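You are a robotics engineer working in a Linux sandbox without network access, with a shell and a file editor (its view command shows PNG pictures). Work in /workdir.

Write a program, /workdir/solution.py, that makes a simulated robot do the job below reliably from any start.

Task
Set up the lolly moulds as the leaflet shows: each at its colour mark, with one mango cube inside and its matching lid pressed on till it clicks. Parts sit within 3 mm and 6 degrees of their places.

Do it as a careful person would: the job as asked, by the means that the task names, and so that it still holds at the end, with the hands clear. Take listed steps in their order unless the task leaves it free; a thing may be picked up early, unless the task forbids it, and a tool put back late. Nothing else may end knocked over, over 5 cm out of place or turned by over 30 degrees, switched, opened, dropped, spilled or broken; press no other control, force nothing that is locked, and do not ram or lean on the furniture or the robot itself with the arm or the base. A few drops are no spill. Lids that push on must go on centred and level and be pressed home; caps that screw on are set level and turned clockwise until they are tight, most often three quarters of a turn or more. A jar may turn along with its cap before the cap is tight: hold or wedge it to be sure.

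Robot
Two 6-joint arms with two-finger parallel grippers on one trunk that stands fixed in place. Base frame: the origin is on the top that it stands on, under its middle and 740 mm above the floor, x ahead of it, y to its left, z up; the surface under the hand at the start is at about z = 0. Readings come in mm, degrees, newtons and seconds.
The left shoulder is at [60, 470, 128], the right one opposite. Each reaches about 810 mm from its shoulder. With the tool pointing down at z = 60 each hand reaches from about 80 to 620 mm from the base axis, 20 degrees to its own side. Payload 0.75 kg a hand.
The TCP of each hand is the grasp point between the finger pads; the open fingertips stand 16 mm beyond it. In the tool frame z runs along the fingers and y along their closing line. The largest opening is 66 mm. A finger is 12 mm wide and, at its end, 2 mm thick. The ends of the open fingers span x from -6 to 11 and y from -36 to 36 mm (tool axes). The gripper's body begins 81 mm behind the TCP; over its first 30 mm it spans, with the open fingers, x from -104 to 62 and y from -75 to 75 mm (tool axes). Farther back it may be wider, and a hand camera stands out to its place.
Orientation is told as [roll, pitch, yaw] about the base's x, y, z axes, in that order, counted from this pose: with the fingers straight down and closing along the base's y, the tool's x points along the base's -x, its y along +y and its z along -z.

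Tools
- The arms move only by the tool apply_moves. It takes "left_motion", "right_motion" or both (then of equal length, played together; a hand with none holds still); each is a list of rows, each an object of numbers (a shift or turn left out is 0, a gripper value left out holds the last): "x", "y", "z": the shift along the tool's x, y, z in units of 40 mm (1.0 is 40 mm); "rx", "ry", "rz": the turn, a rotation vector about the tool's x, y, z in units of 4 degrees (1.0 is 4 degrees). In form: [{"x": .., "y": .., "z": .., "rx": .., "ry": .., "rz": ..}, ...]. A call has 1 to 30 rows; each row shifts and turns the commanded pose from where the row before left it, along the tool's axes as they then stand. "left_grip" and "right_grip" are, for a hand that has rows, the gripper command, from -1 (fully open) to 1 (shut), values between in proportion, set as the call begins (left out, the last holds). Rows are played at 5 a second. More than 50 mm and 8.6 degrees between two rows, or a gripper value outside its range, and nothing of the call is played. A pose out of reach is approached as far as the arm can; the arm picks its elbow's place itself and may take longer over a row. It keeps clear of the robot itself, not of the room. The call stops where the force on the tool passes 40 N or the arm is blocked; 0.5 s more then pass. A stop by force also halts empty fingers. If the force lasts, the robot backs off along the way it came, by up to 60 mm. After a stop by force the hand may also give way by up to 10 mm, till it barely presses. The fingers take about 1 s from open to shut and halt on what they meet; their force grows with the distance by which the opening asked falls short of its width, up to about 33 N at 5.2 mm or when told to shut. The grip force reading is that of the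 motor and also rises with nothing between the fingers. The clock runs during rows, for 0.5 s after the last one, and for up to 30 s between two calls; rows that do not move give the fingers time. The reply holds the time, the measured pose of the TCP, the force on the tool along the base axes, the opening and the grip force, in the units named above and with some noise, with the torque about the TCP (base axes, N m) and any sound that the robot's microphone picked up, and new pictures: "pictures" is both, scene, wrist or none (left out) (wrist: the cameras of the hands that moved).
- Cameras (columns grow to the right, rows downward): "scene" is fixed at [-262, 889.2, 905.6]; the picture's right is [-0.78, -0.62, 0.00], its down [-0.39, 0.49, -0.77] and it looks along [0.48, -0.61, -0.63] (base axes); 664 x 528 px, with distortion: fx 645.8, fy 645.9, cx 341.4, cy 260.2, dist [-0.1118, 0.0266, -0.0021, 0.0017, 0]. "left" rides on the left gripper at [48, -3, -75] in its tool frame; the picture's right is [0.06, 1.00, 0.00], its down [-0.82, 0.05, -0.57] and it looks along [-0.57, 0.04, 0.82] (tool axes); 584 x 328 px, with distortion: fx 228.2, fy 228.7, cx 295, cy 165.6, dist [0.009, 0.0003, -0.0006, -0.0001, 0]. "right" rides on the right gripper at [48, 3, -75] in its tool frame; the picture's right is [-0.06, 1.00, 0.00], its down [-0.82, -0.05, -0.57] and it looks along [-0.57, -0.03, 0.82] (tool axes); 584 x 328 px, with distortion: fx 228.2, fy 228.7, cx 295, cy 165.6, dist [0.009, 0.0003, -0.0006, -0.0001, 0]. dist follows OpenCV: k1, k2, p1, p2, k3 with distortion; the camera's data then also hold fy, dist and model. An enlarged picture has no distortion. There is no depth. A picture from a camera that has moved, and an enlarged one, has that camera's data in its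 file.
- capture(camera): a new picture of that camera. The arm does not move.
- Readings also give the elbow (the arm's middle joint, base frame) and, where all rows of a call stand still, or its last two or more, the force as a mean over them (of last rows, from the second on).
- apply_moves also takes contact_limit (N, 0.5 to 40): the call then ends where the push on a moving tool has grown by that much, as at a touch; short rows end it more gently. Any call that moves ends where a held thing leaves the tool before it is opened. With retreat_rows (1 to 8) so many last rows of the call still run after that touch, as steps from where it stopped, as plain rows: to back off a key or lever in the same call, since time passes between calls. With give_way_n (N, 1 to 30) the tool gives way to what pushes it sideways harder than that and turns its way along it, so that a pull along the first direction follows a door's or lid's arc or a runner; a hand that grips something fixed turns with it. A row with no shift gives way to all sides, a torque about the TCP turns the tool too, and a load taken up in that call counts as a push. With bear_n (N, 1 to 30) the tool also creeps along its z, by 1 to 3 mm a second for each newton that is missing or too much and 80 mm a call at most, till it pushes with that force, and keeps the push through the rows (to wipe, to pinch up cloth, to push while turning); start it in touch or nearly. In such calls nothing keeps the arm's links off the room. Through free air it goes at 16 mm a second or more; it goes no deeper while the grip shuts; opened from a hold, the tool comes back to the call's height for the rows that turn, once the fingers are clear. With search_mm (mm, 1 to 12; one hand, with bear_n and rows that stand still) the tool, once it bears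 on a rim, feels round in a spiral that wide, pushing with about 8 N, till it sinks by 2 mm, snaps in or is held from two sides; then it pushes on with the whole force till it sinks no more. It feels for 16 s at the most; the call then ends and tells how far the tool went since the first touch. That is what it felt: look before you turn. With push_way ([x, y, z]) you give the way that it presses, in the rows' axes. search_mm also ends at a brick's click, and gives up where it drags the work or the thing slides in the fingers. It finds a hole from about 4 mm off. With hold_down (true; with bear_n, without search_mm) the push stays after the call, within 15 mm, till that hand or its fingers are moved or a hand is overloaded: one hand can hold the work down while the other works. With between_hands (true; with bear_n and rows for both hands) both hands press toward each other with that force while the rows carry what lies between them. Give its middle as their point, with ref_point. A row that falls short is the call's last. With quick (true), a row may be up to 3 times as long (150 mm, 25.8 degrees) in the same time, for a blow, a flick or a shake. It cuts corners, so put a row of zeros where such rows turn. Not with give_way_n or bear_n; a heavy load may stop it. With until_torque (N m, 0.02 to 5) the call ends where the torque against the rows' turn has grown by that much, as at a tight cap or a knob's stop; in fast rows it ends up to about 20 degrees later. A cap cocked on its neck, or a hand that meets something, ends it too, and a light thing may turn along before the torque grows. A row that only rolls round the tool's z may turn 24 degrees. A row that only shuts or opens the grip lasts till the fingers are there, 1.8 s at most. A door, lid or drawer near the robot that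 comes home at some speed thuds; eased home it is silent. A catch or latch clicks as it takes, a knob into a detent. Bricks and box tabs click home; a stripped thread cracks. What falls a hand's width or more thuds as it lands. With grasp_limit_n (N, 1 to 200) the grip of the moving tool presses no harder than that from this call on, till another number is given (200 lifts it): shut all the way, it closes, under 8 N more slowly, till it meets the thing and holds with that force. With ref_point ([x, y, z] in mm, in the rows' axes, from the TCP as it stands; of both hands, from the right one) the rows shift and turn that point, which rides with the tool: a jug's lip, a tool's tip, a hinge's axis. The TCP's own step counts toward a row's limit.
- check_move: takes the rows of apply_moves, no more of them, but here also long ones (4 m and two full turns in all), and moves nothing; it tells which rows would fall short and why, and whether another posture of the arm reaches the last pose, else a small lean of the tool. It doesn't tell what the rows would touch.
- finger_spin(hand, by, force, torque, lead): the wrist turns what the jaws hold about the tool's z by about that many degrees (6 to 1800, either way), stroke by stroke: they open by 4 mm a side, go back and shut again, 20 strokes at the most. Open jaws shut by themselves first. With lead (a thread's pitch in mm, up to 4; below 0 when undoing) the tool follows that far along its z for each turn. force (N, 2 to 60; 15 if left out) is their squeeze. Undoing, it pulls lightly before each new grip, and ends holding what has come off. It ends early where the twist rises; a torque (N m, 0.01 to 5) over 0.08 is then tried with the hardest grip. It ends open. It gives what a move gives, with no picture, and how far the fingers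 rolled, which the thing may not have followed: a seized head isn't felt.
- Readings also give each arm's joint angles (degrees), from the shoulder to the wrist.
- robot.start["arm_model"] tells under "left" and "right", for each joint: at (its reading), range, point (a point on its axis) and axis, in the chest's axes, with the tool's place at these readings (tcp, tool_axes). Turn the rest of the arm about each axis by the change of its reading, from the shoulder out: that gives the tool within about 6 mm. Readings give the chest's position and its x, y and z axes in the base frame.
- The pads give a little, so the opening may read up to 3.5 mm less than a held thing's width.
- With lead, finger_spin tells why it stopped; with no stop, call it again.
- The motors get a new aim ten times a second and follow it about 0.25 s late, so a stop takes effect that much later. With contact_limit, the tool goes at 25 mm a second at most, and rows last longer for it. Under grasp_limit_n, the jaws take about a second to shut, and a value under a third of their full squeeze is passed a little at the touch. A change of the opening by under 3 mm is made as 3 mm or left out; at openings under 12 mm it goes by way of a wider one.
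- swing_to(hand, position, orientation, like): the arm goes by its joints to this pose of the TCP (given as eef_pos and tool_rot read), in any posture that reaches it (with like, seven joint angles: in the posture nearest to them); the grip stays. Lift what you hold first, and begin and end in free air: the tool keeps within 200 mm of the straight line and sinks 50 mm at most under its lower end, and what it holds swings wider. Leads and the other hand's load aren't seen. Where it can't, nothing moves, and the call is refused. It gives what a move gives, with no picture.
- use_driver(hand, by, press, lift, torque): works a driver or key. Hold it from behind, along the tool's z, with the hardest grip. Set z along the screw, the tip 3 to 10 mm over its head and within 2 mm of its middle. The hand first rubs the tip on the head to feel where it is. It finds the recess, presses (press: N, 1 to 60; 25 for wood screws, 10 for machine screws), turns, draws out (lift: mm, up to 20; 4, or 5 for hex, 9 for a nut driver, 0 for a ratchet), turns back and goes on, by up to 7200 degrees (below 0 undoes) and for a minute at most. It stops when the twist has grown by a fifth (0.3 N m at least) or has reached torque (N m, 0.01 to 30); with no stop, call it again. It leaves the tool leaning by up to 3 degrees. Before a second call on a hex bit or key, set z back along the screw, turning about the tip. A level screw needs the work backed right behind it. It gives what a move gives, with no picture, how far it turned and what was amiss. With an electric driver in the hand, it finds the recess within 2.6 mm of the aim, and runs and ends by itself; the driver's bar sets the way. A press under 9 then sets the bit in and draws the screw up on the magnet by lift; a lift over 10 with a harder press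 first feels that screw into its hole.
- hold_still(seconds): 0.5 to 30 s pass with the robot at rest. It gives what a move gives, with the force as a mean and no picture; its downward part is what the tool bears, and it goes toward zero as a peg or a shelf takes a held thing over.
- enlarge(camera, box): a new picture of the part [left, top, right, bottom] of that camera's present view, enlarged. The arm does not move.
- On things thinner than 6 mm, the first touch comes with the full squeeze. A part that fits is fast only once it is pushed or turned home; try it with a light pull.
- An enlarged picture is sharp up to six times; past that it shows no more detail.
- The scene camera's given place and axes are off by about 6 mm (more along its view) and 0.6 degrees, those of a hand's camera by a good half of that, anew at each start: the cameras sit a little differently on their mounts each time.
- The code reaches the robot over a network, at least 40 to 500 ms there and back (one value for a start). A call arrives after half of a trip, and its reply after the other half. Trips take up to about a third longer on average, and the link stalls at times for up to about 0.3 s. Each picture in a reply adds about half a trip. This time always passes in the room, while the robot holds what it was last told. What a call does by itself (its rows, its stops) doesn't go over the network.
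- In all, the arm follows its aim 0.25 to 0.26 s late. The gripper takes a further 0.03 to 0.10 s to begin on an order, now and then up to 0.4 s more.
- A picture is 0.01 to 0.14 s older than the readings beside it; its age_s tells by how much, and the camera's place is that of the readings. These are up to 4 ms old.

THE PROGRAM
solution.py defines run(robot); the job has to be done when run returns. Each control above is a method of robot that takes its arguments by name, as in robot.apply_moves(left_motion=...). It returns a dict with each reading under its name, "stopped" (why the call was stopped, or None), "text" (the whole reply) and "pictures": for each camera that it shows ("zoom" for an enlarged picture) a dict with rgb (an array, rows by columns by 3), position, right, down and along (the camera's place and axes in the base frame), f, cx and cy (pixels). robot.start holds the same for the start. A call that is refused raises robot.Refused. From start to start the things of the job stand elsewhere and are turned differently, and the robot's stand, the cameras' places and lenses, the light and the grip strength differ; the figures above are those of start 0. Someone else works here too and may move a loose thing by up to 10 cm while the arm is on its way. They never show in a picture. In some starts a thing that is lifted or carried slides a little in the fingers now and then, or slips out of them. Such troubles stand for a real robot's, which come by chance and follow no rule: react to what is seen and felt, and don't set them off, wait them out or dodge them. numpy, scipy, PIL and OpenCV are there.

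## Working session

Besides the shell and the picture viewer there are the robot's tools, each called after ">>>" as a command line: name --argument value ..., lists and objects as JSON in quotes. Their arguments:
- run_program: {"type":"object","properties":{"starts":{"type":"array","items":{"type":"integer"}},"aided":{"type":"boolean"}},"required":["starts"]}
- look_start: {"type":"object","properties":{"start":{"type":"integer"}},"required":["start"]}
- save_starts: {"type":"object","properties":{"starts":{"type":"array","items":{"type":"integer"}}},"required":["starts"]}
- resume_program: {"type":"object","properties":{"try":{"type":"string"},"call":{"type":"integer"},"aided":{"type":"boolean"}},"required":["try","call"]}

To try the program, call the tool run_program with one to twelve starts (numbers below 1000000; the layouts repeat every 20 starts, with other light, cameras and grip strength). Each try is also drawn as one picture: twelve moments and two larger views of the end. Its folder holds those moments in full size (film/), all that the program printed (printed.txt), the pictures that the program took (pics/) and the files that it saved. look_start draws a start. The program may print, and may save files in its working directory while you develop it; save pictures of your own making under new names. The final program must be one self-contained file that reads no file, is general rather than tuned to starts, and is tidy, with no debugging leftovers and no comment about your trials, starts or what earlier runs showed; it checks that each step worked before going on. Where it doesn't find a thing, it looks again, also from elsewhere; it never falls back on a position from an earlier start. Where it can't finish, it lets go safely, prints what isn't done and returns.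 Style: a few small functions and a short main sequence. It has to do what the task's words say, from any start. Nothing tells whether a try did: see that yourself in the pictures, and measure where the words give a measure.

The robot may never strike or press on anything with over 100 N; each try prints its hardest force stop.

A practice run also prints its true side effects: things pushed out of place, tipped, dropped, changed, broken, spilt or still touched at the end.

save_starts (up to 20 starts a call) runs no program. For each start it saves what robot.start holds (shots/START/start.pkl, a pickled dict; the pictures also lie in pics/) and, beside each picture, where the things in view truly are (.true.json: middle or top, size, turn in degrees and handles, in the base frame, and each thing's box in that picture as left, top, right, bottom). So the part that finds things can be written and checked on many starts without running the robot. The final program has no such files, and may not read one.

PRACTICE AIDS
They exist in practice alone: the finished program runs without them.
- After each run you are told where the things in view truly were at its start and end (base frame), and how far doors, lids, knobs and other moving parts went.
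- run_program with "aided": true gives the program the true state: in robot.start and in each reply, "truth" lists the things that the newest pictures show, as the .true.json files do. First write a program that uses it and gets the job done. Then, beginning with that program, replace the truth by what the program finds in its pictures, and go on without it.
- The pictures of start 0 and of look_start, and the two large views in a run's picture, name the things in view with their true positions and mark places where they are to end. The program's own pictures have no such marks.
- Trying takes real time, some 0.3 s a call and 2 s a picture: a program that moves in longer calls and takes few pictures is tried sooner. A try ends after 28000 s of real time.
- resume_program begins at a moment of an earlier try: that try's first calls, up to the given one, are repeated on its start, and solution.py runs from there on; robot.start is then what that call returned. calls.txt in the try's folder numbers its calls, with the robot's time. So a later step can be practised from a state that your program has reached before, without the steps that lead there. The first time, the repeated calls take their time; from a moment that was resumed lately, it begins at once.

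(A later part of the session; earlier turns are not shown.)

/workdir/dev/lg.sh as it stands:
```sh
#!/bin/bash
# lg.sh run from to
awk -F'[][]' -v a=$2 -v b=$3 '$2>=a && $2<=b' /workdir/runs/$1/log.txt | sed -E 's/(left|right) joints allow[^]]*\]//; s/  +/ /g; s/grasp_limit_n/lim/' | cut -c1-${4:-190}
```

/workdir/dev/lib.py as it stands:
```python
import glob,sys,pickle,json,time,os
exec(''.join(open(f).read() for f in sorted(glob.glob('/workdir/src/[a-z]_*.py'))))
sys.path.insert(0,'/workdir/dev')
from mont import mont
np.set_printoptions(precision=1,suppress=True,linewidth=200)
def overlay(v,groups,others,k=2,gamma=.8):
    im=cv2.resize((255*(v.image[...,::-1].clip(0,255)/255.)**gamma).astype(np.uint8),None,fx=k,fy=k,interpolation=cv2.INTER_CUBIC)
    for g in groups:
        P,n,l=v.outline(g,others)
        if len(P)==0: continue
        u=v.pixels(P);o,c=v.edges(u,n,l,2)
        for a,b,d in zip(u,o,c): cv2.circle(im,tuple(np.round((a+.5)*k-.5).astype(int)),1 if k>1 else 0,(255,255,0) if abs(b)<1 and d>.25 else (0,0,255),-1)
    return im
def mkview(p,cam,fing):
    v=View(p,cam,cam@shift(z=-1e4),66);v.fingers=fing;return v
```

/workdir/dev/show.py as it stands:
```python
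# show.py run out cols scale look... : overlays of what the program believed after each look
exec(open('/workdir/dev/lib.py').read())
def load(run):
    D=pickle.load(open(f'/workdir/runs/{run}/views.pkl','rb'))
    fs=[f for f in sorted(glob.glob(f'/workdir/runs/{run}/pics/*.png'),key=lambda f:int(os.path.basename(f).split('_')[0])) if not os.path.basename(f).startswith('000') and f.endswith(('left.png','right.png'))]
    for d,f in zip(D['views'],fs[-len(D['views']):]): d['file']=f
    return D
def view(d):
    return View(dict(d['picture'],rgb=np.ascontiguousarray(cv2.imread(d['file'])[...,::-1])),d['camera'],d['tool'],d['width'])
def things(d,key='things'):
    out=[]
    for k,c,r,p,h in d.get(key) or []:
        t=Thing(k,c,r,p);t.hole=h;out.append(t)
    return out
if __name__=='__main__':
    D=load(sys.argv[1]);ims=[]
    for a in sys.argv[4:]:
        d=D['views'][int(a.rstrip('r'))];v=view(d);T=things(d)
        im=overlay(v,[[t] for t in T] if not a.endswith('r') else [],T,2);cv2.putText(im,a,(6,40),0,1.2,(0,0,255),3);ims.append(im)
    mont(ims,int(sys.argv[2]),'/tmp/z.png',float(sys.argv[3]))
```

>>> run_program --starts '[3,5,6,8,12,16]'

```text
start 3: the program ran to its end; ended at 832 s after 497 calls; force stops 0; side effects: none; picture: runs/012_start3/film.png
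truly, at the start (base frame, mm): lolly stand middle [337.0, -68.0, 26.0], turned 3.0 degrees; lolly mould middle [383.0, 230.0, 45.0], turned -90.0 degrees; mango cube middle [250.0, 285.0, 17.0], turned -90.0 degrees; lolly mould middle [468.0, 230.0, 45.0], turned -90.0 degrees; mango cube middle [292.0, 285.0, 17.0], turned -90.0 degrees; lolly mould middle [383.0, 150.0, 45.0], turned -90.0 degrees; mango cube middle [250.0, 230.0, 17.0], turned -90.0 degrees; lolly mould middle [468.0, 150.0, 45.0], turned -90.0 degrees; mango cube middle [292.0, 230.0, 17.0], turned -90.0 degrees; lolly mould middle [383.0, 310.0, 45.0], turned -90.0 degrees; mango cube middle [250.0, 175.0, 17.0], turned -90.0 degrees; lolly mould middle [468.0, 310.0, 45.0], turned -90.0 degrees; mango cube middle [292.0, 175.0, 17.0], turned -90.0 degrees; stick lid middle [434.0, -312.0, 55.0], turned -106.0 degrees; stick lid middle [347.0, -288.0, 55.0], turned -106.0 degrees; stick lid middle [390.0, -466.0, 55.0], turned -106.0 degrees
truly, at the end (base frame, mm): lolly stand middle [337.0, -68.0, 26.0], turned 3.0 degrees; lolly mould middle [264.0, -37.0, 48.0], turned -97.0 degrees; lolly mould middle [267.0, -107.0, 48.0], turned -130.0 degrees; lolly mould middle [338.0, -102.0, 48.0], turned -83.0 degrees; lolly mould middle [334.0, -33.0, 48.0], turned -104.0 degrees; mango cube middle [272.0, -106.0, 20.0], turned -101.0 degrees; lolly mould middle [404.0, -28.0, 48.0], turned -121.0 degrees; mango cube middle [334.0, -31.0, 20.0], turned -178.0 degrees; lolly mould middle [409.0, -97.0, 48.0], turned -129.0 degrees; mango cube middle [264.0, -37.0, 20.0], turned -75.0 degrees; stick lid middle [267.0, -107.0, 89.0], turned -175.0 degrees; stick lid middle [264.0, -37.0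, 89.0], turned -176.0 degrees; stick lid middle [338.0, -102.0, 89.0], turned -175.0 degrees; stick lid middle [334.0, -33.0, 89.0], turned -175.0 degrees; stick lid middle [409.0, -97.0, 89.0], turned -175.0 degrees; stick lid middle [404.0, -28.0, 89.0], turned 4.0 degrees
calls 497 looks 85 real 767 cpu 79

start 5: the program ran to its end; ended at 1118 s after 674 calls; force stops 0; side effects: lolly mould is still touched; picture: runs/012_start5/film.png
truly, at the start (base frame, mm): lolly stand middle [326.0, -56.0, 26.0], turned -3.0 degrees; lolly mould middle [378.0, 247.0, 45.0], turned -88.0 degrees; mango cube middle [243.0, 296.0, 17.0], turned -88.0 degrees; lolly mould middle [463.0, 250.0, 45.0], turned -88.0 degrees; mango cube middle [285.0, 298.0, 17.0], turned -88.0 degrees; lolly mould middle [381.0, 167.0, 45.0], turned -88.0 degrees; mango cube middle [246.0, 241.0, 17.0], turned -88.0 degrees; lolly mould middle [495.0, 159.0, 45.0], turned 83.0 degrees; mango cube middle [288.0, 243.0, 17.0], turned -88.0 degrees; lolly mould middle [375.0, 327.0, 45.0], turned -88.0 degrees; mango cube middle [248.0, 186.0, 17.0], turned -88.0 degrees; lolly mould middle [460.0, 330.0, 45.0], turned -88.0 degrees; mango cube middle [290.0, 188.0, 17.0], turned -88.0 degrees; stick lid middle [404.0, -266.0, 55.0], turned -77.0 degrees; stick lid middle [316.0, -287.0, 55.0], turned -77.0 degrees; stick lid middle [441.0, -421.0, 55.0], turned -77.0 degrees
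truly, at the end (base frame, mm): lolly stand middle [327.0, -54.0, 26.0], turned -3.0 degrees; lolly mould middle [256.0, -85.0, 48.0], turned 78.0 degrees; lolly mould middle [232.0, 521.0, 174.0], turned -33.0 degrees; lolly mould middle [324.0, -89.0, 48.0], turned -97.0 degrees; lolly mould middle [329.0, -18.0, 48.0], turned 43.0 degrees; lolly mould middle [397.0, -23.0, 48.0], turned -114.0 degrees; mango cube middle [232.0, 526.0, 145.0], turned -150.0 degrees; lolly mould middle [394.0, -92.0, 48.0], turned -129.0 degrees; mango cube middle [330.0, -19.0, 20.0], turned -150.0 degrees; stick lid middle [398.0, -270.0, 55.0], turned -75.0 degrees; stick lid middle [314.0, -292.0, 55.0], turned -77.0 degrees; stick lid middle [438.0, -424.0, 55.0], turned -76.0 degrees; stick lid middle [329.0, -18.0, 89.0], turned -3.0 degrees; stick lid middle [394.0, -92.0, 89.0], turned 178.0 degrees; stick lid middle [397.0, -23.0, 89.0], turned -3.0 degrees; lolly lid tray middle [375.0, -358.0, 25.0], turned -76.0 degrees
Not done: the lid at a green mark and what follows it.
calls 674 looks 95 real 1151 cpu 89

start 6: the program ran to its end; ended at 1022 s after 555 calls; force stops 0; side effects: none; picture: runs/012_start6/film.png
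truly, at the start (base frame, mm): lolly stand middle [274.0, -114.0, 26.0], turned -149.0 degrees; lolly mould middle [319.0, 177.0, 45.0], turned -89.0 degrees; mango cube middle [186.0, 231.0, 17.0], turned -89.0 degrees; lolly mould middle [404.0, 178.0, 45.0], turned -89.0 degrees; mango cube middle [228.0, 231.0, 17.0], turned -89.0 degrees; lolly mould middle [319.0, 97.0, 45.0], turned -89.0 degrees; mango cube middle [186.0, 176.0, 17.0], turned -89.0 degrees; lolly mould middle [404.0, 98.0, 45.0], turned -89.0 degrees; mango cube middle [228.0, 176.0, 17.0], turned -89.0 degrees; lolly mould middle [318.0, 257.0, 45.0], turned -89.0 degrees; mango cube middle [187.0, 121.0, 17.0], turned -89.0 degrees; lolly mould middle [403.0, 258.0, 45.0], turned -89.0 degrees; mango cube middle [229.0, 121.0, 17.0], turned -89.0 degrees; stick lid middle [344.0, -365.0, 55.0], turned -89.0 degrees; stick lid middle [254.0, -367.0, 55.0], turned -89.0 degrees; stick lid middle [346.0, -525.0, 55.0], turned -89.0 degrees
truly, at the end (base frame, mm): lolly stand middle [273.0, -113.0, 26.0], turned -150.0 degrees; lolly mould middle [350.0, -107.0, 48.0], turned -100.0 degrees; lolly mould middle [315.0, -47.0, 48.0], turned -112.0 degrees; mango cube middle [347.0, -110.0, 20.0], turned -76.0 degrees; lolly mould middle [289.0, -143.0, 48.0], turned -92.0 degrees; lolly mould middle [255.0, -83.0, 48.0], turned -85.0 degrees; lolly mould middle [229.0, -179.0, 48.0], turned -151.0 degrees; mango cube middle [316.0, -47.0, 20.0], turned -11.0 degrees; lolly mould middle [194.0, -118.0, 48.0], turned -130.0 degrees; mango cube middle [255.0, -83.0, 20.0], turned 173.0 degrees; stick lid middle [350.0, -107.0, 89.0], turned -148.0 degrees; stick lid middle [315.0, -47.0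, 89.0], turned -150.0 degrees; stick lid middle [289.0, -143.0, 89.0], turned 30.0 degrees; stick lid middle [255.0, -83.0, 89.0], turned 30.0 degrees; stick lid middle [229.0, -179.0, 89.0], turned -149.0 degrees; stick lid middle [194.0, -118.0, 89.0], turned -150.0 degrees
calls 555 looks 95 real 957 cpu 98

start 8: the program ran to its end; ended at 1225 s after 623 calls; force stops 6, the hardest at 47 N; side effects: lolly mango broken; lolly mango broken; picture: runs/012_start8/film.png
truly, at the start (base frame, mm): lolly stand middle [375.0, 45.0, 26.0], turned 81.0 degrees; lolly mould middle [383.0, 330.0, 45.0], turned -90.0 degrees; mango cube middle [250.0, 385.0, 17.0], turned -90.0 degrees; lolly mould middle [468.0, 330.0, 45.0], turned -90.0 degrees; mango cube middle [292.0, 385.0, 17.0], turned -90.0 degrees; lolly mould middle [383.0, 250.0, 45.0], turned -90.0 degrees; mango cube middle [250.0, 330.0, 17.0], turned -90.0 degrees; lolly mould middle [496.0, 261.0, 45.0], turned 176.0 degrees; mango cube middle [292.0, 330.0, 17.0], turned -90.0 degrees; lolly mould middle [383.0, 410.0, 45.0], turned -90.0 degrees; mango cube middle [250.0, 275.0, 17.0], turned -90.0 degrees; lolly mould middle [468.0, 410.0, 45.0], turned -90.0 degrees; mango cube middle [292.0, 275.0, 17.0], turned -90.0 degrees; stick lid middle [395.0, -196.0, 55.0], turned -80.0 degrees; stick lid middle [306.0, -211.0, 55.0], turned -80.0 degrees; stick lid middle [421.0, -354.0, 55.0], turned -80.0 degrees
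truly, at the end (base frame, mm): lolly stand middle [374.0, 42.0, 26.0], turned 78.0 degrees; lolly mould middle [326.0, -19.0, 48.0], turned -131.0 degrees; lolly mould middle [394.0, -34.0, 48.0], turned -146.0 degrees; lolly mould middle [339.0, 49.0, 48.0], turned -110.0 degrees; mango cube middle [342.0, 52.0, 20.0], turned 132.0 degrees; lolly mould middle [408.0, 34.0, 48.0], turned 147.0 degrees; lolly mould middle [292.0, 143.0, 21.0], turned -22.0 degrees; mango cube middle [246.0, 278.0, 14.0], turned -92.0 degrees; lolly mould middle [354.0, 118.0, 48.0], turned -123.0 degrees; mango cube middle [354.0, 122.0, 18.0], turned -101.0 degrees; stick lid middle [394.0, -197.0, 55.0], turned -81.0 degrees; stick lid middle [305.0, -212.0, 55.0], turned -81.0 degrees; stick lid middle [420.0, -355.0, 55.0], turned -81.0 degrees; stick lid middle [331.0, -370.0, 55.0], turned -81.0 degrees; stick lid middle [405.0, -276.0, 55.0], turned -82.0 degrees; stick lid middle [316.0, -288.0, 55.0], turned -94.0 degrees
Not done: the lid at a purple mark and what follows it.
calls 623 looks 113 real 1139 cpu 123

start 12: the program ran to its end; ended at 628 s after 340 calls; force stops 5, the hardest at 51 N; side effects: lolly mango broken; lolly mould is still touched; picture: runs/012_start12/film.png
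truly, at the start (base frame, mm): lolly stand middle [381.0, 7.0, 26.0], turned 17.0 degrees; lolly mould middle [378.0, 344.0, 45.0], turned -88.0 degrees; mango cube middle [244.0, 395.0, 17.0], turned -88.0 degrees; lolly mould middle [463.0, 347.0, 45.0], turned -88.0 degrees; mango cube middle [286.0, 396.0, 17.0], turned -88.0 degrees; lolly mould middle [381.0, 264.0, 45.0], turned -88.0 degrees; mango cube middle [246.0, 340.0, 17.0], turned -88.0 degrees; lolly mould middle [465.0, 267.0, 45.0], turned -88.0 degrees; mango cube middle [288.0, 341.0, 17.0], turned -88.0 degrees; lolly mould middle [376.0, 424.0, 45.0], turned -88.0 degrees; mango cube middle [247.0, 285.0, 17.0], turned -88.0 degrees; lolly mould middle [461.0, 427.0, 45.0], turned -88.0 degrees; mango cube middle [289.0, 286.0, 17.0], turned -88.0 degrees; stick lid middle [310.0, -205.0, 55.0], turned -93.0 degrees; stick lid middle [392.0, -369.0, 55.0], turned -93.0 degrees; stick lid middle [302.0, -365.0, 55.0], turned -93.0 degrees
truly, at the end (base frame, mm): lolly stand middle [381.0, 7.0, 26.0], turned 17.0 degrees; lolly mould middle [325.0, -46.0, 48.0], turned 62.0 degrees; lolly mould middle [304.0, 19.0, 48.0], turned -121.0 degrees; lolly mould middle [251.0, 275.0, 56.0], turned -27.0 degrees; lolly mould middle [391.0, -27.0, 48.0], turned -120.0 degrees; mango cube middle [328.0, -50.0, 20.0], turned 111.0 degrees; lolly mould middle [459.0, -7.0, 48.0], turned -112.0 degrees; lolly mould middle [440.0, 60.0, 48.0], turned -122.0 degrees; stick lid middle [400.0, -209.0, 55.0], turned -93.0 degrees; stick lid middle [310.0, -205.0, 55.0], turned -93.0 degrees; stick lid middle [392.0, -369.0, 55.0], turned -93.0 degrees; stick lid middle [302.0, -365.0, 55.0], turned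 -93.0 degrees; stick lid middle [396.0, -289.0, 55.0], turned -93.0 degrees; stick lid middle [306.0, -285.0, 55.0], turned -93.0 degrees; fruit dish middle [268.0, 338.0, 10.0], turned -88.0 degrees; lolly mould tray middle [359.0, 343.0, 8.0], turned -88.0 degrees
Not done: the cube at a green mark and what follows it.
calls 340 looks 75 real 607 cpu 84

start 16: the program ran to its end; ended at 415 s after 192 calls; force stops 0; side effects: none; picture: runs/012_start16/film.png
truly, at the start (base frame, mm): lolly stand middle [362.0, -119.0, 26.0], turned -84.0 degrees; lolly mould middle [367.0, 179.0, 45.0], turned -88.0 degrees; mango cube middle [233.0, 230.0, 17.0], turned -88.0 degrees; lolly mould middle [452.0, 182.0, 45.0], turned -88.0 degrees; mango cube middle [275.0, 231.0, 17.0], turned -88.0 degrees; lolly mould middle [370.0, 99.0, 45.0], turned -88.0 degrees; mango cube middle [235.0, 175.0, 17.0], turned -88.0 degrees; lolly mould middle [455.0, 102.0, 45.0], turned -88.0 degrees; mango cube middle [277.0, 176.0, 17.0], turned -88.0 degrees; lolly mould middle [365.0, 259.0, 45.0], turned -88.0 degrees; mango cube middle [237.0, 120.0, 17.0], turned -88.0 degrees; lolly mould middle [450.0, 262.0, 45.0], turned -88.0 degrees; mango cube middle [279.0, 121.0, 17.0], turned -88.0 degrees; stick lid middle [420.0, -346.0, 55.0], turned -102.0 degrees; stick lid middle [332.0, -327.0, 55.0], turned -102.0 degrees; stick lid middle [387.0, -502.0, 55.0], turned -102.0 degrees
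truly, at the end (base frame, mm): lolly stand middle [362.0, -119.0, 26.0], turned -84.0 degrees; lolly mould middle [367.0, 179.0, 45.0], turned -88.0 degrees; mango cube middle [233.0, 230.0, 17.0], turned -88.0 degrees; lolly mould middle [452.0, 182.0, 45.0], turned -88.0 degrees; mango cube middle [275.0, 231.0, 17.0], turned -88.0 degrees; lolly mould middle [370.0, 99.0, 45.0], turned -88.0 degrees; mango cube middle [235.0, 175.0, 17.0], turned -88.0 degrees; lolly mould middle [455.0, 102.0, 45.0], turned -88.0 degrees; mango cube middle [277.0, 176.0, 17.0], turned -88.0 degrees; lolly mould middle [364.0, 259.0, 45.0], turned -87.0 degrees; mango cube middle [237.0, 120.0, 17.0], turned -88.0 degrees; lolly mould middle [452.0, 233.0, 25.0], turned 129.0 degrees; mango cube middle [279.0, 121.0, 17.0], turned -88.0 degrees; stick lid middle [420.0, -346.0, 55.0], turned -102.0 degrees; stick lid middle [332.0, -327.0, 55.0], turned -102.0 degrees; stick lid middle [387.0, -502.0, 55.0], turned -102.0 degrees
Not done: the mould at a purple mark and what follows it.
calls 192 looks 63 real 419 cpu 77
```

```bash
cd /workdir; for r in runs/012*; do echo $r; cat $r/printed.txt | head -5; grep -cE "serve" $r/log.txt; grep -E "STOP|serve.*False|press.*False|put.*False|take.*False|Trace" $r/log.txt | cut -c1-200 | head; done
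```

```text
runs/012_start12
Not done: the cube at a green mark and what follows it.
calls 340 looks 75 real 607 cpu 84
14
[307]   l n1 <[265.8 285.3 107.9] az-2 t2> F[-1.   0.5  3.3] w26.7/0.1 g66  STOP stopped in row 1 (left hand): the force on the tool passed its limit at 40 N (the readings are from after the stop); th
[313]   l n1 <[261.  283.7 106.3] az-2 t1> F[-1.3  1.4  6.6] w26.7/0.0 g66  STOP stopped in row 1 (left hand): the force on the tool passed its limit at 50 N (the readings are from after the stop); th
[316] serve (cube (-70 35 green)) -> False
[319]   l n1 <[262.8 284.  106.2] az-2 t2> F[-1.3  0.9  4. ] w26.7/0.0 g66  STOP stopped in row 1 (left hand): the force on the tool passed its limit at 46 N (the readings are from after the stop); th
[328] serve (cube (-70 35 green)) -> False
[329]   l n1 <[263.4 282.6 105.7] az-5 t3> F[-0.9  2.6 30.4] w27.1/0.0 g66  STOP stopped in row 1 (left hand): the force on the tool passed its limit at 49 N (the readings are from after the stop); th
[335]   l n1 <[260.3 284.2 106.2] az-2 t1> F[-1.3  1.7  3.3] w27.4/0.0 g66  STOP stopped in row 1 (left hand): the force on the tool passed its limit at 51 N (the readings are from after the stop); th
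[340] serve (cube (-70 35 green)) -> False
runs/012_start16
Not done: the mould at a purple mark and what follows it.
calls 192 looks 63 real 419 cpu 77
3
[80] serve (mould (70 35 purple)) -> False
[107] serve (mould (70 35 purple)) -> False
[192] serve (mould (70 35 purple)) -> False
runs/012_start3
calls 497 looks 85 real 767 cpu 79
19
[112] take (left gmould@[472. 230.  43.] <[471.8 230.   77.4] az-25 t24> <[ 0.4  0.  74.9] az-0 t24> 44) -> False
[112] serve (mould (-70 -35 green)) -> False
runs/012_start5
Not done: the lid at a green mark and what follows it.
calls 674 looks 95 real 1151 cpu 89
18
[452] press (right <[266.1 -14.8 114.5] az0 t2>) -> False
[452] put (right <[266.1 -14.8 114.5] az0 t2>) -> False
[468] press (right <[266.7 -14.9 112.3] az0 t4>) -> False
[468] put (right <[266.7 -14.9 112.3] az0 t4>) -> False
[484] press (right <[267.1 -14.6 110.1] az0 t5>) -> False
[484] put (right <[267.1 -14.6 110.1] az0 t5>) -> False
[499] press (right <[267.3 -14.8 108.5] az1 t5>) -> False
[499] put (right <[267.3 -14.8 108.5] az1 t5>) -> False
[508] serve (lid (-70 35 green)) -> False
[531] press (right <[264.3 -14.3 114.6] az-2 t1>) -> False
runs/012_start6
calls 555 looks 95 real 957 cpu 98
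18
[133] put (left <[ 342.2 -107.    82.7] az-59 t34>) -> False
[165] put (left <[ 186.8 -121.1   80.5] az-75 t23>) -> False
[437] press (right <[251.7 -80.5 115.7] az30 t0>) -> False
[437] put (right <[251.7 -80.5 115.7] az30 t0>) -> False
[510] press (right <[ 191.1 -117.1  115.2] az30 t0>) -> False
[510] put (right <[ 191.1 -117.1  115.2] az30 t0>) -> False
runs/012_start8
Not done: the lid at a purple mark and what follows it.
calls 623 looks 113 real 1139 cpu 123
16
[311]   l n27 <[242.1 269.5 109.7] az-91 t1> F[-0.5  0.4 -1.3] w25.7/0.1 g66  STOP stopped in row 27 (left hand): the force on the tool passed its limit at 46 N (the readings are from after the stop);
[336]   l n9 <[251.4 267.7 109.9] az-9 t1> F[-0.8  1.3  1.6] w27.7/0.0 g66  STOP stopped in row 9 (left hand): the force on the tool passed its limit at 47 N (the readings are from after the stop); th
[337] serve (cube (0 35 orange)) -> False
[435] serve (lid (70 -35 purple)) -> False
[459]   r n6 d[-0.7 -1.5  1.3] r[-0.3  0.2 -0.2] F[2.2 2.7 1.7] w10.9/30.8   STOP stopped in row 6 (right hand): the force on the tool passed its limit at 40 N (the readings are from after the stop); 
[460] press (right <[409.9  86.6 121.9] az65 t34>) -> False
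[460] put (right <[409.9  86.6 121.9] az65 t34>) -> False
[481] press (right <[410.   86.7 115.8] az64 t34>) -> False
[481] put (right <[410.   86.7 115.8] az64 t34>) -> False
[500]   r n10 d[ -1.3  -0.3 -34.7] r[-0.1 -0.1  0. ] F[-0.8 -0.4 -0.4] w10.9/31.3   STOP stopped in row 8 (right hand): the force on the tool passed its limit at 42 N (the readings are from after the 
```

```bash
cd /workdir && dev/lg.sh 012_start12 285 308 200; echo; dev/lg.sh 012_start5 355 392 200 | grep -n "" | sed -n 1,5p;  grep -nE "g66" runs/012_start5/log.txt | grep -E " w[2-5][0-9]" | cut -c1-150 | head -5;  grep -E "g66" runs/012_start8/log.txt | grep -E " w[2-5][0-9]" | cut -c1-150 | head -5
```

```text
[285] look 54 left <[301.9 289.5 101.7] az0 t1>
[285] best_take (cube (0 35 orange)) -> (left mcube@[297. 287. 16.] <[301. 287. 26.8] az-2 t0> <[ 4. 0. 11.] az-0 t0> 18)
[285] approach (cube (0 35 orange)) -> (left mcube@[297. 287. 16.] <[301. 287. 26.8] az-2 t0> <[ 4. 0. 11.] az-0 t0> 18)
[286] l n3 <[300.7 286.6 73.1] az-2 t0> F[ 2. -0.2 2.8] w43.9/0.0 g36 
[287] l n2 <[301.9 285.9 57.5] az-2 t0> F[ 1.1 -1.6 4.1] w34.6/0.1 g36 
[288] l n2 <[301.6 287.8 43.4] az-2 t0> F[ 0.7 -1.5 3.7] w34.6/0.0 g36 
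[289] l n1 <[300.8 285.9 35.2] az-2 t0> F[ 0.7 -0.9 5.6] w34.6/0.0 g36 
[290] l n1 <[301.5 287.7 26.6] az-2 t0> F[ 1.6 -1. 4.1] w34.6/0.1 g36 
[291] l n4 <[300.3 288.3 24.8] az-2 t0> F[ 2.4 -1.6 2.2] w20.1/3.1 g0 {'lim': '4'} 
[292] l n5 <[300.7 289.1 71.7] az-2 t0> F[ 0.8 -0.1 -6.3] w20.1/4.0 
[292] take (left mcube@[297. 287. 16.] <[301. 287. 26.8] az-2 t0> <[ 4. 0. 11.] az-0 t0> 18) -> True
[293] l n19 <[379.5 38.6 119.7] az-60 t1> F[ 9.2 -13.1 2.1] w20.1/4.3 
[294] look 55 left <[379.5 38.6 119.7] az-60 t1>
[294] held True moved in tool axes [-0.3 0.1 -0.1] [ 0. -0. -0.1]
[294] stand True [-0.5 -0.6 0.2] 0.2
[294] aim (left (0 35 orange)) -> <[378.5 38.8 97. ] az-60 t0>
[295] l n2 d[ 0.4 -0.4 10.4] r[0.5 0.3 0.1] F[ 13.1 -16.2 2. ] w20.1/3.8 
[296] l n1 d[0.3 0.5 6.8] r[ 0.1 0.2 -0.1] F[ 13.2 -18. 1. ] w20.1/3.8 
[297] l n1 d[0.3 0.2 0.5] r[-0.1 0.1 0.1] F[ 13.4 -16.9 1.3] w20.1/3.6 
[297] put (left <[378.5 38.8 97. ] az-60 t0>) -> True
[298] l n4 <[378.9 39.3 98.1] az-60 t0> F[ 11.9 -15. 0.1] w25.7/0.0 g28 
[299] l n4 <[379.6 38.9 131.6] az-60 t0> F[ 0.9 -1.4 -6. ] w26.1/0.0 
[300] l n2 <[379.7 39.3 192.2] az-60 t1> F[-12.9 15.3 -7.1] w26.1/0.0 g66 
[300] let_go (left) -> None
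[301] l n30 <[371.1 40.5 163.6] az-174 t32> F[ 7.2 -15.1 1.8] w26.1/0.0 
[302] l n1 <[371.1 40.5 163.7] az-174 t32> F[ 5.9 -13.9 2.6] w26.1/0.0 
[303] look 56 left <[371.1 40.5 163.7] az-174 t32>
[303] stand True [0.6 0.1 0.3] 0.0
[303] check (left mcube@[377. 41. 20.]) -> True
[303] serve (cube (0 35 orange)) -> True
[303] best_take (cube (-70 35 green)) -> (left mcube@[255. 287. 16.] <[259.1 286.5 26.7] az-2 t0> <[ 4. 0. 11.] az-0 t0> 18)
[304] l n30 <[296.4 211.4 166.9] az-56 t10> F[ 5.9 -9.3 1.4] w26.4/0.2 g66 
[305] l n16 <[266.1 286.9 110.2] az-2 t2> F[ 0.7 1.6 25.6] w26.7/0.0 g66 
[306] look 57 left <[266.1 286.9 110.2] az-2 t2>
[306] best_take (cube (-70 35 green)) -> (left mcube@[255. 287. 16.] <[259.1 286.5 26.7] az-2 t0> <[ 4. 0. 11.] az-0 t0> 18)
[307] l n1 <[265.8 285.3 107.9] az-2 t2> F[-1. 0.5 3.3] w26.7/0.1 g66 STOP stopped in row 1 (left hand): the force on the tool passed its limit at 40 N (the readings are from after the stop); the comm
[308] look 58 left <[265.8 285.3 107.9] az-2 t2>
[308] best_take (cube (-70 35 green)) -> (left mcube@[255. 287. 16.] <[259.1 286.5 26.7] az-2 t0> <[ 4. 0. 11.] az-0 t0> 18)

1:[355] r n4 <[ 337.9 -357.1 80. ] az101 t15> F[3.6 1.2 6.9] w10.8/28.9 g0 {'lim': '200'} 
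2:[356] r n5 <[ 336.7 -357.8 123.5] az101 t15> F[-0.4 -0.7 -5.5] w10.8/29.0 
3:[356] take (right plid@[ 339. -362. 58.] <[ 337.6 -355.8 80.9] az101 t15> <[ 5.9 0. 32.7] az-0 t15> 12) -> True
4:[357] r n20 <[393.4 -20. 174.2] az178 t16> F[4.5 8.6 4.3] w10.8/29.2 
5:[358] look 69 right <[393.4 -20. 174.2] az178 t16>
488:[332]   l n2 <[261.4 -18.7 183.3] az-75 t0> F[-0.7 -0.2  1.4] w23.4/0.1 g66  
[305]   l n2 <[413.4 107.5 178.9] az-45 t0> F[-7.2  7.9 -5.4] w25.2/0.2 g66  
[308]   l n30 <[313.  247.2 166.5] az-27 t6> F[ 6.7 -7.4  1.2] w25.3/0.0 g66  
[309]   l n10 <[294.6 276.9 111. ] az0 t2> F[-3.1  2.9 22.7] w25.5/0.1 g66  
[311]   l n27 <[242.1 269.5 109.7] az-91 t1> F[-0.5  0.4 -1.3] w25.7/0.1 g66  STOP stopped in row 27 (left hand): the force on the tool passed its lim
[313]   l n28 <[297.6 273.9 109.4] az1 t1> F[-1.5  0.6 25.6] w25.7/0.1 g66   stops so far: 1, the hardest at 46 N
```

```bash
cd /workdir && dev/lg.sh 012_start16 44 84 210 | grep -v "^\[[0-9]*\] [lr] n"
```

```text
[44] look 19 left <[336.5 -28.7 175.8] az77 t15>
[44] adjust 18 3.3 [ 363. -116.2 0. 0. 0. -83.6]
[46] look 20 left <[383.6 -25.3 175.7] az78 t45>
[46] adjust 19 3.7 [ 362.9 -116.2 0. 0. 0. -83.5]
[49] look 21 left <[316.2 -28.8 176.8] az-63 t50>
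[49] adjust 20 3.7 [ 363. -116.2 0. 0. 0. -83.6]
[49] calibrate (wstand@[ 363. -116. 26.]) -> True
[51] look 22 left <[329.9 301.6 229.8] az-32 t1>
[51] update +gmould@[452. 184. 43.] +gmould@[366. 181. 44.] +omould@[454. 104. 44.] +pmould@[364. 261. 43.] +pmould@[449. 265. 43.] +mcube@[234. 122. 16.] +mcube@[276. 179. 16.] +mcube@[277. 124. 16.] +mcube@[2
[53] look 23 left <[201.1 299.2 231.8] az-51 t1>
[53] update +omould@[371. 100. 43.] +mcube@[232. 232. 16.]
[53] search ((280 300)) -> True
[53] search ((330 329.00)) -> True
[53] best_take (mould (70 35 purple)) -> (left pmould@[449. 265. 43.] <[449.8 268.9 75.9] az-98 t56> <[-4.4 0. 73.8] az-0 t56> 44)
[55] look 24 left <[455.4 329.3 110.6] az-97 t56>
[55] update ~pmould@[361. 259. 43.][-2.9 -2.9 0.3] ~pmould@[447. 261. 43.][-1.9 -3.5 -0.4]
[55] best_take (mould (70 35 purple)) -> (left pmould@[447. 261. 43.] <[448.2 265.3 75.5] az-100 t56> <[-4.4 0. 73.8] az-0 t56> 44)
[55] approach (mould (70 35 purple)) -> (left pmould@[447. 261. 43.] <[448.2 265.3 75.5] az-100 t56> <[-4.4 0. 73.8] az-0 t56> 44)
[62] take (left pmould@[447. 261. 43.] <[448.2 265.3 75.5] az-100 t56> <[-4.4 0. 73.8] az-0 t56> 44) -> True
[64] look 25 left <[ 403.6 -177.3 142.6] az-71 t55>
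[64] held True moved in tool axes [ 0.2 0.6 -1.8] [ 0.1 0. -0.3]
[64] stand False [0. 0. 0.] -0.0
[66] look 26 left <[ 405.4 -177.5 142. ] az-69 t55>
[66] held True moved in tool axes [ 0.3 0.2 -0.3] [-0. -0. 0.1]
[66] stand False [0. 0. 0.] -0.0
[68] look 27 left <[ 404.5 -178.3 146.4] az-68 t56>
[68] held True moved in tool axes [ 0.1 -0.6 0.3] [ 0. 0. -0.1]
[68] stand False [0. 0. 0.] -0.0
[70] look 28 left <[ 404.9 -180.8 157.2] az-68 t57>
[70] held True moved in tool axes [-0.2 0.4 -0.2] [-0. -0.1 0.1]
[70] stand False [0. 0. 0.] -0.0
[72] look 29 left <[ 402.9 -179. 151.8] az-69 t56>
[72] held True moved in tool axes [-0.2 -0.1 -0. ] [ 0. 0.1 -0.2]
[72] stand False [0. 0. 0.] -0.0
[72] aim (left (70 35 purple)) -> None
[80] let_go (left) -> None
[80] serve (mould (70 35 purple)) -> False
[80] best_take (mould (70 35 purple)) -> (left pmould@[361. 259. 43.] <[364.4 261.2 75.9] az-142 t56> <[-4.4 0. 73.8] az-0 t56> 44)
[82] look 30 left <[409.6 295.9 119.5] az-142 t56>
[82] update -gmould@[452. 184. 43.]
[82] best_take (mould (70 35 purple)) -> (left pmould@[360. 259. 42.] <[363.3 261.6 75.1] az-140 t56> <[-4.4 0. 73.8] az-0 t56> 44)
[82] approach (mould (70 35 purple)) -> (left pmould@[360. 259. 42.] <[363.3 261.6 75.1] az-140 t56> <[-4.4 0. 73.8] az-0 t56> 44)
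```

```bash
cd /workdir && python3 dev/show.py 012_start16 2 0.8 24 25 25r 31 && dev/lg.sh 012_start16 72 110 150 | cut -c1-150 | grep -vE "held|stand F"
```

```text
[72] look 29 left <[ 402.9 -179. 151.8] az-69 t56>
[72] aim (left (70 35 purple)) -> None
[73] l n25 <[448.1 267.6 129. ] az-100 t57> F[1.6 1. 3.3] w42.8/32.8 
[74] l n2 <[447.5 262.6 118.6] az-99 t56> F[3.2 0.4 2.9] w42.8/33.1 
[75] l n2 <[447.6 265. 105.1] az-100 t56> F[0. 0.3 3.8] w42.8/32.5 
[76] l n3 <[448.7 266.6 90.1] az-100 t56> F[ 2.4 -0.1 4.1] w42.8/32.9 
[77] l n2 <[448.6 266.6 77.2] az-100 t56> F[2.7 0.3 4. ] w42.8/32.5 
[78] l n4 <[447.8 266.6 77.2] az-100 t56> F[-4.6 1. 0.3] w56.9/0.1 g57 
[79] l n4 <[448.7 266.5 108.3] az-99 t56> F[-1.4 0.1 -7.3] w56.9/0.1 
[80] l n2 <[456.2 311.3 139.9] az-99 t56> F[ 0.2 0. -6.1] w65.9/0.1 g66 
[80] let_go (left) -> None
[80] serve (mould (70 35 purple)) -> False
[80] best_take (mould (70 35 purple)) -> (left pmould@[361. 259. 43.] <[364.4 261.2 75.9] az-142 t56> <[-4.4 0. 73.8] az-0 t56> 44)
[81] l n13 <[409.6 295.9 119.5] az-142 t56> F[ 2.7 -0.4 3. ] w65.9/0.1 g66 
[82] look 30 left <[409.6 295.9 119.5] az-142 t56>
[82] update -gmould@[452. 184. 43.]
[82] best_take (mould (70 35 purple)) -> (left pmould@[360. 259. 42.] <[363.3 261.6 75.1] az-140 t56> <[-4.4 0. 73.8] az-0 t56> 44)
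[82] approach (mould (70 35 purple)) -> (left pmould@[360. 259. 42.] <[363.3 261.6 75.1] az-140 t56> <[-4.4 0. 73.8] az-0 t56> 44)
[83] l n2 <[394.2 288.4 98.8] az-140 t56> F[14.8 -1.7 -3.5] w61.9/0.1 g62 
[84] l n2 <[382.7 277.3 92. ] az-140 t56> F[14.2 -2. -2.9] w61.9/0.0 g62 
[85] l n2 <[374.1 270.4 84.9] az-141 t56> F[13.9 -2.3 -3.6] w61.9/0.0 g62 
[86] l n1 <[369. 264.2 82.9] az-142 t56> F[ 9.6 -1.3 -0.8] w61.9/0.1 g62 
[87] l n2 <[362.6 260.3 74.5] az-140 t56> F[ 2. -1.2 4.8] w61.9/0.1 g62 
[88] l n4 <[362.5 260.7 74. ] az-140 t56> F[ 3.6 -0.3 5.6] w43.2/33.1 g0 {'lim': '200'} 
[89] l n5 <[361.6 262.9 114.3] az-139 t56> F[ 0. -0.5 -6.1] w43.2/33.1 
[89] take (left pmould@[360. 259. 42.] <[363.3 261.6 75.1] az-140 t56> <[-4.4 0. 73.8] az-0 t56> 44) -> True
[90] l n27 <[ 407.4 -180.2 147.3] az-69 t55> F[-1.6 0.8 3.4] w42.8/33.5 
[91] look 31 left <[ 407.4 -180.2 147.3] az-69 t55>
[92] l n1 <[ 407.3 -180.1 138.3] az-67 t55> F[ 5.3 -10. -3.1] w42.8/32.3 
[93] look 32 left <[ 407.3 -180.1 138.3] az-67 t55>
[94] l n1 <[ 406. -182. 150.7] az-67 t56> F[ 1.9 -1.5 -6.7] w42.8/32.6 
[95] look 33 left <[ 406. -182. 150.7] az-67 t56>
[96] l n1 <[ 405.6 -181.7 151.7] az-67 t56> F[ 15.5 -27.3 1.8] w42.8/33.1 
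[97] look 34 left <[ 405.6 -181.7 151.7] az-67 t56>
[98] l n1 <[ 404.2 -181.6 152.3] az-68 t56> F[-3.6 6.3 -2.6] w42.8/33.2 
[99] look 35 left <[ 404.2 -181.6 152.3] az-68 t56>
[99] aim (left (70 35 purple)) -> None
[100] l n27 <[362.1 261.6 130.4] az-142 t57> F[1.3 0.6 4.1] w42.8/33.4 
[101] l n2 <[360.7 260.1 116.7] az-141 t56> F[-1.4 0.5 1.8] w42.8/32.5 
[102] l n2 <[363.8 261. 105.9] az-141 t56> F[ 2.6 -0.7 4.1] w42.8/32.6 
[103] l n3 <[364.1 261.5 89.9] az-140 t56> F[ 2.1 -0.6 3.9] w42.8/33.1 
[104] l n2 <[363.2 261.8 76.8] az-140 t56> F[ 2.8 -1. 3.6] w42.8/33.2 
[105] l n4 <[363.2 261.9 76.7] az-140 t56> F[0.2 0.6 0. ] w56.9/0.1 g57 
[106] l n4 <[363.4 262.8 106.9] az-140 t56> F[-0.4 -0.5 -7.1] w56.9/0.0 
[107] l n2 <[398. 290.2 141.8] az-141 t56> F[-12.1 2.1 -1. ] w65.9/0.1 g66 
[107] let_go (left) -> None
[107] serve (mould (70 35 purple)) -> False
[107] best_take (mould (70 35 purple)) -> None
[108] l n30 <[269.2 461.7 215.8] az-34 t14> F[8.3 0.9 5.1] w65.9/0.0 
[109] l n10 <[229. 515.3 230.8] az-0 t1> F[5.4 2. 5.5] w65.9/0.0 
[110] r n19 <[328.9 -46.2 226.9] az58 t1> F[ -9. -13.7 -8.3] w65.9/0.0 
```

View /tmp/z.png

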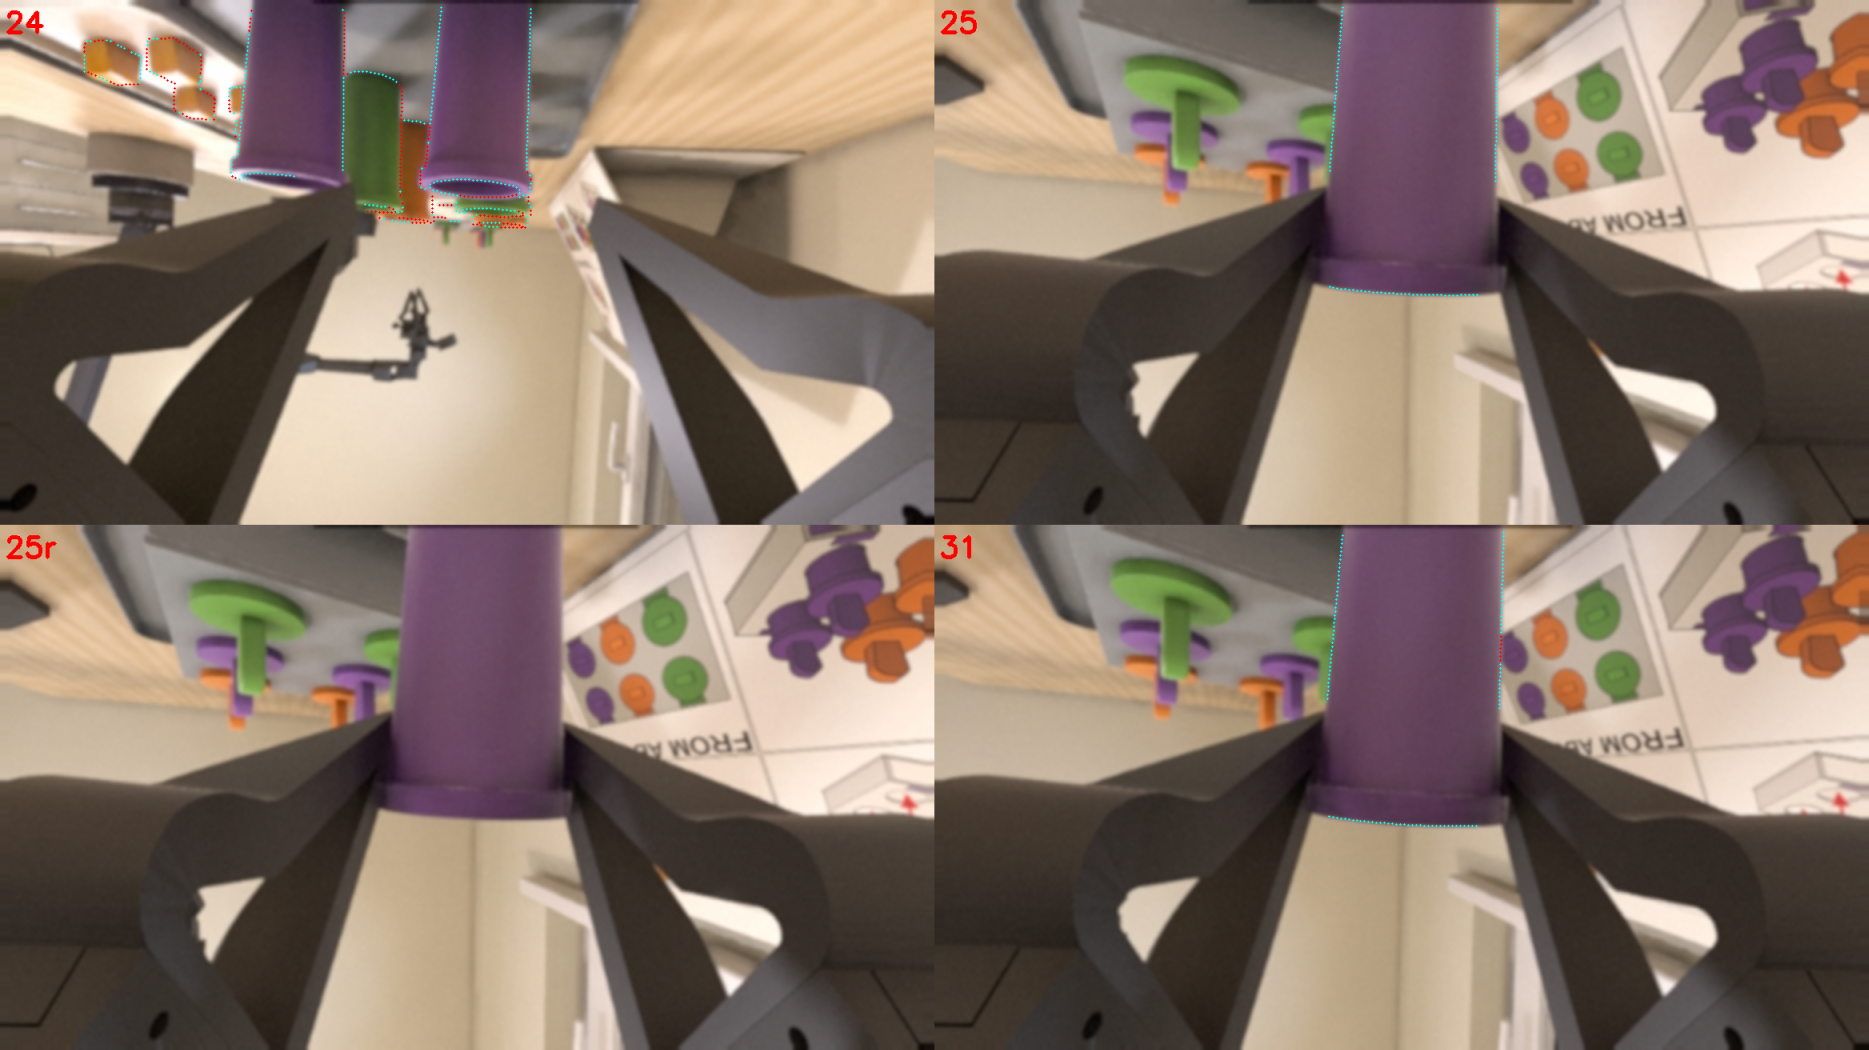

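```bash
cd /workdir && dev/lg.sh 012_start6 124 146 150; dev/lg.sh 012_start6 157 166 150; echo; dev/lg.sh 012_start3 103 116 180
```

```text
[124] l n20 <[ 343.8 -108.1 146.5] az-60 t33> F[ 10.7 -21.8 1.8] w43.2/30.1 
[125] look 36 left <[ 343.8 -108.1 146.5] az-60 t33>
[125] held True moved in tool axes [-1. 0.6 -1.8] [-0.1 -0.2 0.2]
[125] stand True [-0.6 0. 1. ] 0.49
[125] aim (left (-70 35 green)) -> <[ 342.2 -107. 82.7] az-59 t34>
[126] l n1 d[ 1.7 0.3 62.7] r[-0.2 -0.1 0.1] F[ 10.6 -20.8 1.9] w43.2/29.6 
[127] l n3 d[ 1.4 -0.3 59.1] r[-0.4 -0.2 0.2] F[ 2.9 -5.7 3.1] w43.2/29.9 
[128] l n2 d[ 0.3 1.7 48.6] r[ 0.4 -0.2 0. ] F[-5.2 12.6 -1.6] w43.2/29.6 
[129] l n1 d[-0.3 -0.8 49.3] r[-0. -0. 0.] F[ 2.1 -3.6 2.2] w43.2/30.0 
[130] l n1 d[-0.6 -0.9 49. ] r[-0.1 0.1 -0. ] F[ 1.6 -4.5 4. ] w43.2/29.8 
[131] l n1 d[ 0. 0.6 48.5] r[ 0.3 -0.1 0.1] F[-3. 6.7 -0.8] w43.2/30.1 
[132] l n2 d[ 0.7 -0.4 43.6] r[-0. -0.2 0. ] F[ 0.7 -1.9 4. ] w43.2/30.2 
[133] l n3 d[ 3.2 -7.4 38.7] r[-2.1 -1.1 -0.3] F[ 6.7 -14.6 12.3] w42.8/29.6 
[133] put (left <[ 342.2 -107. 82.7] az-59 t34>) -> False
[134] l n5 <[ 342.7 -107.9 141. ] az-59 t34> F[-3.2 5.6 -4.4] w42.8/29.5 
[135] l n1 <[ 340.9 -107.6 148.2] az-59 t34> F[-0.5 0.5 -5.6] w42.8/29.4 
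[136] look 37 left <[ 340.9 -107.6 148.2] az-59 t34>
[136] held True moved in tool axes [0.2 0.1 0.6] [-0.1 -0.3 0.3]
[136] stand True [ 0.1 0.1 -0.4] -0.0
[136] aim (left (-70 35 green)) -> <[ 342.3 -106.9 82.9] az-59 t34>
[137] l n2 d[ 2.3 0.5 63.7] r[-0.1 -0.1 -0.1] F[ 6.8 -13. -0.7] w42.8/29.0 
[138] l n4 d[-0.7 0.4 57.5] r[-0. 0.2 0.1] F[ 4. -5.1 3.3] w42.8/29.4 
[139] l n2 d[-0. -0.3 51.7] r[-0.3 -0. 0. ] F[ 2.2 -1.6 4.1] w42.8/29.9 
[140] l n2 d[ 0.1 -1. 40.1] r[-0.3 -0. -0. ] F[ 1.3 -1.8 4.3] w42.8/29.7 
[141] l n3 d[ 0.4 -0.7 26.7] r[-0. -0. -0.1] F[ 0.9 -1.8 4.6] w42.8/29.3 
[142] l n2 d[ 0.1 0.2 13.7] r[-0.1 -0.1 -0.1] F[ 1.8 -2.9 3.9] w42.8/30.0 
[143] l n2 d[ 0.4 -0.5 2.1] r[ 0. -0.1 -0.1] F[ 1.9 -2.3 4.4] w42.8/29.9 
[143] put (left <[ 342.3 -106.9 82.9] az-59 t34>) -> True
[144] l n4 <[ 342.5 -106.5 81.5] az-59 t34> F[-0.7 1.4 1.9] w56.8/0.2 g57 
[145] l n5 <[ 342.3 -105.8 109. ] az-59 t33> F[ 2.3 -4. -4.5] w56.8/0.1 
[146] l n2 <[326.8 -82.1 158. ] az-59 t34> F[ 7.5 -16.6 0.6] w66.0/0.1 g66 
[146] let_go (left) -> None
[157] l n23 <[ 188.6 -123.9 139.9] az-75 t22> F[ 5.1 -23.9 2.6] w42.4/29.2 
[158] look 40 left <[ 188.6 -123.9 139.9] az-75 t22>
[158] held True moved in tool axes [-1. 1.5 -1.3] [ 0.1 -0.6 -0.3]
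[158] stand True [-0.1 0.3 -0.3] -0.49
[159] l n1 <[ 191.6 -120.5 153.3] az-74 t24> F[ 4.3 -21.1 2.6] w42.4/29.2 
[160] look 41 left <[ 191.6 -120.5 153.3] az-74 t24>
[160] held True moved in tool axes [-0.2 -0.4 -0.5] [-0.1 0. -0. ]
[160] stand True [-0.6 0.1 0.5] -0.29
[160] aim (left (70 -35 purple)) -> <[ 186.8 -121.1 80.5] az-75 t23>
[161] l n4 d[-1.5 -0.5 64.6] r[-0.3 -0.1 -0.3] F[ 0.2 -0.5 -0.1] w42.4/29.4 
[162] l n2 d[-0. -1. 59.] r[-0.3 -0. -0.2] F[-1.4 4.4 0.4] w42.4/29.4 
[163] l n2 d[ 0.5 -0.1 49.6] r[-0.2 0. -0. ] F[ 0.3 -2.6 4.5] w42.4/29.6 
[164] l n2 d[ 1.2 0.2 40.3] r[ 0. -0.1 -0.1] F[ 0.8 -1.8 4. ] w42.4/29.7 
[165] l n3 d[ 1.6 -7.3 36.8] r[-1.8 -0.8 -0.3] F[ 3.9 -15.4 14.1] w42.4/29.0 
[165] put (left <[ 186.8 -121.1 80.5] az-75 t23>) -> False
[166] l n5 <[ 185.2 -122.6 141.9] az-75 t24> F[-1. 6.2 -5.3] w42.4/28.7 

[103] l n15 <[444.8 245.8 147.2] az-24 t24> F[ 0. -0.3 4.4] w66.0/0.1 g66 
[104] look 30 left <[444.8 245.8 147.2] az-24 t24>
[104] best_take (mould (-70 -35 green)) -> (left gmould@[472. 230. 43.] <[471.8 230. 77.4] az-25 t24> <[ 0.4 0. 74.9] az-0 t24> 44)
[104] approach (mould (-70 -35 green)) -> (left gmould@[472. 230. 43.] <[471.8 230. 77.4] az-25 t24> <[ 0.4 0. 74.9] az-0 t24> 44)
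[105] l n3 <[453.7 237.4 119.6] az-25 t24> F[ 2.4 -1.2 3.6] w61.9/0.1 g62 
[106] l n2 <[459.9 233.3 104.7] az-25 t24> F[-0.2 -0.9 3.2] w61.9/0.1 g62 
[107] l n2 <[465.3 234.3 92.5] az-25 t24> F[-3. 1.4 2.6] w61.9/0.0 g62 
[108] l n1 <[468.8 231.2 84.8] az-25 t24> F[-7.2 4.8 1.6] w61.9/0.1 g62 
[109] l n1 <[472.5 228.7 78.1] az-25 t25> F[-6.3 3.8 1.2] w61.9/0.0 g62 
[110] l n4 <[474.3 228.8 77.9] az-25 t25> F[-4.5 2.8 1.4] w0.0/25.6 g0 {'lim': '200'} 
[111] l n2 <[474.3 228.4 78. ] az-24 t25> F[-5.8 4. 0. ] w62.1/0.2 g62 
[112] l n3 <[444.7 243.5 139.8] az-25 t24> F[ 8.8 -4.9 -1.2] w62.1/0.1 
[112] take (left gmould@[472. 230. 43.] <[471.8 230. 77.4] az-25 t24> <[ 0.4 0. 74.9] az-0 t24> 44) -> False
[112] serve (mould (-70 -35 green)) -> False
[112] best_take (mould (-70 -35 green)) -> (left gmould@[472. 230. 43.] <[471.8 230. 77.4] az-25 t24> <[ 0.4 0. 74.9] az-0 t24> 44)
[113] l n1 <[445.1 242.1 141.6] az-25 t24> F[-7.5 6. -1.8] w66.0/0.2 g66 
[114] look 31 left <[445.1 242.1 141.6] az-25 t24>
[114] update -gmould@[472. 230. 43.] +gmould@[479. 305. 44.]
[114] best_take (mould (-70 -35 green)) -> (left gmould@[479. 305. 44.] <[479.2 304.6 78.3] az-24 t24> <[ 0.4 0. 74.9] az-0 t24> 44)
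[115] l n6 <[453.3 314.7 142. ] az-24 t24> F[ 1.1 -1. 3.6] w66.0/0.1 g66 
[116] look 32 left <[453.3 314.7 142. ] az-24 t24>
[116] best_take (mould (-70 -35 green)) -> (left gmould@[479. 303. 44.] <[479. 303.2 77.7] az-21 t24> <[ 0.4 0. 74.9] az-0 t24> 44)
[116] approach (mould (-70 -35 green)) -> (left gmould@[479. 303. 44.] <[479. 303.2 77.7] az-21 t24> <[ 0.4 0. 74.9] az-0 t24> 44)
```

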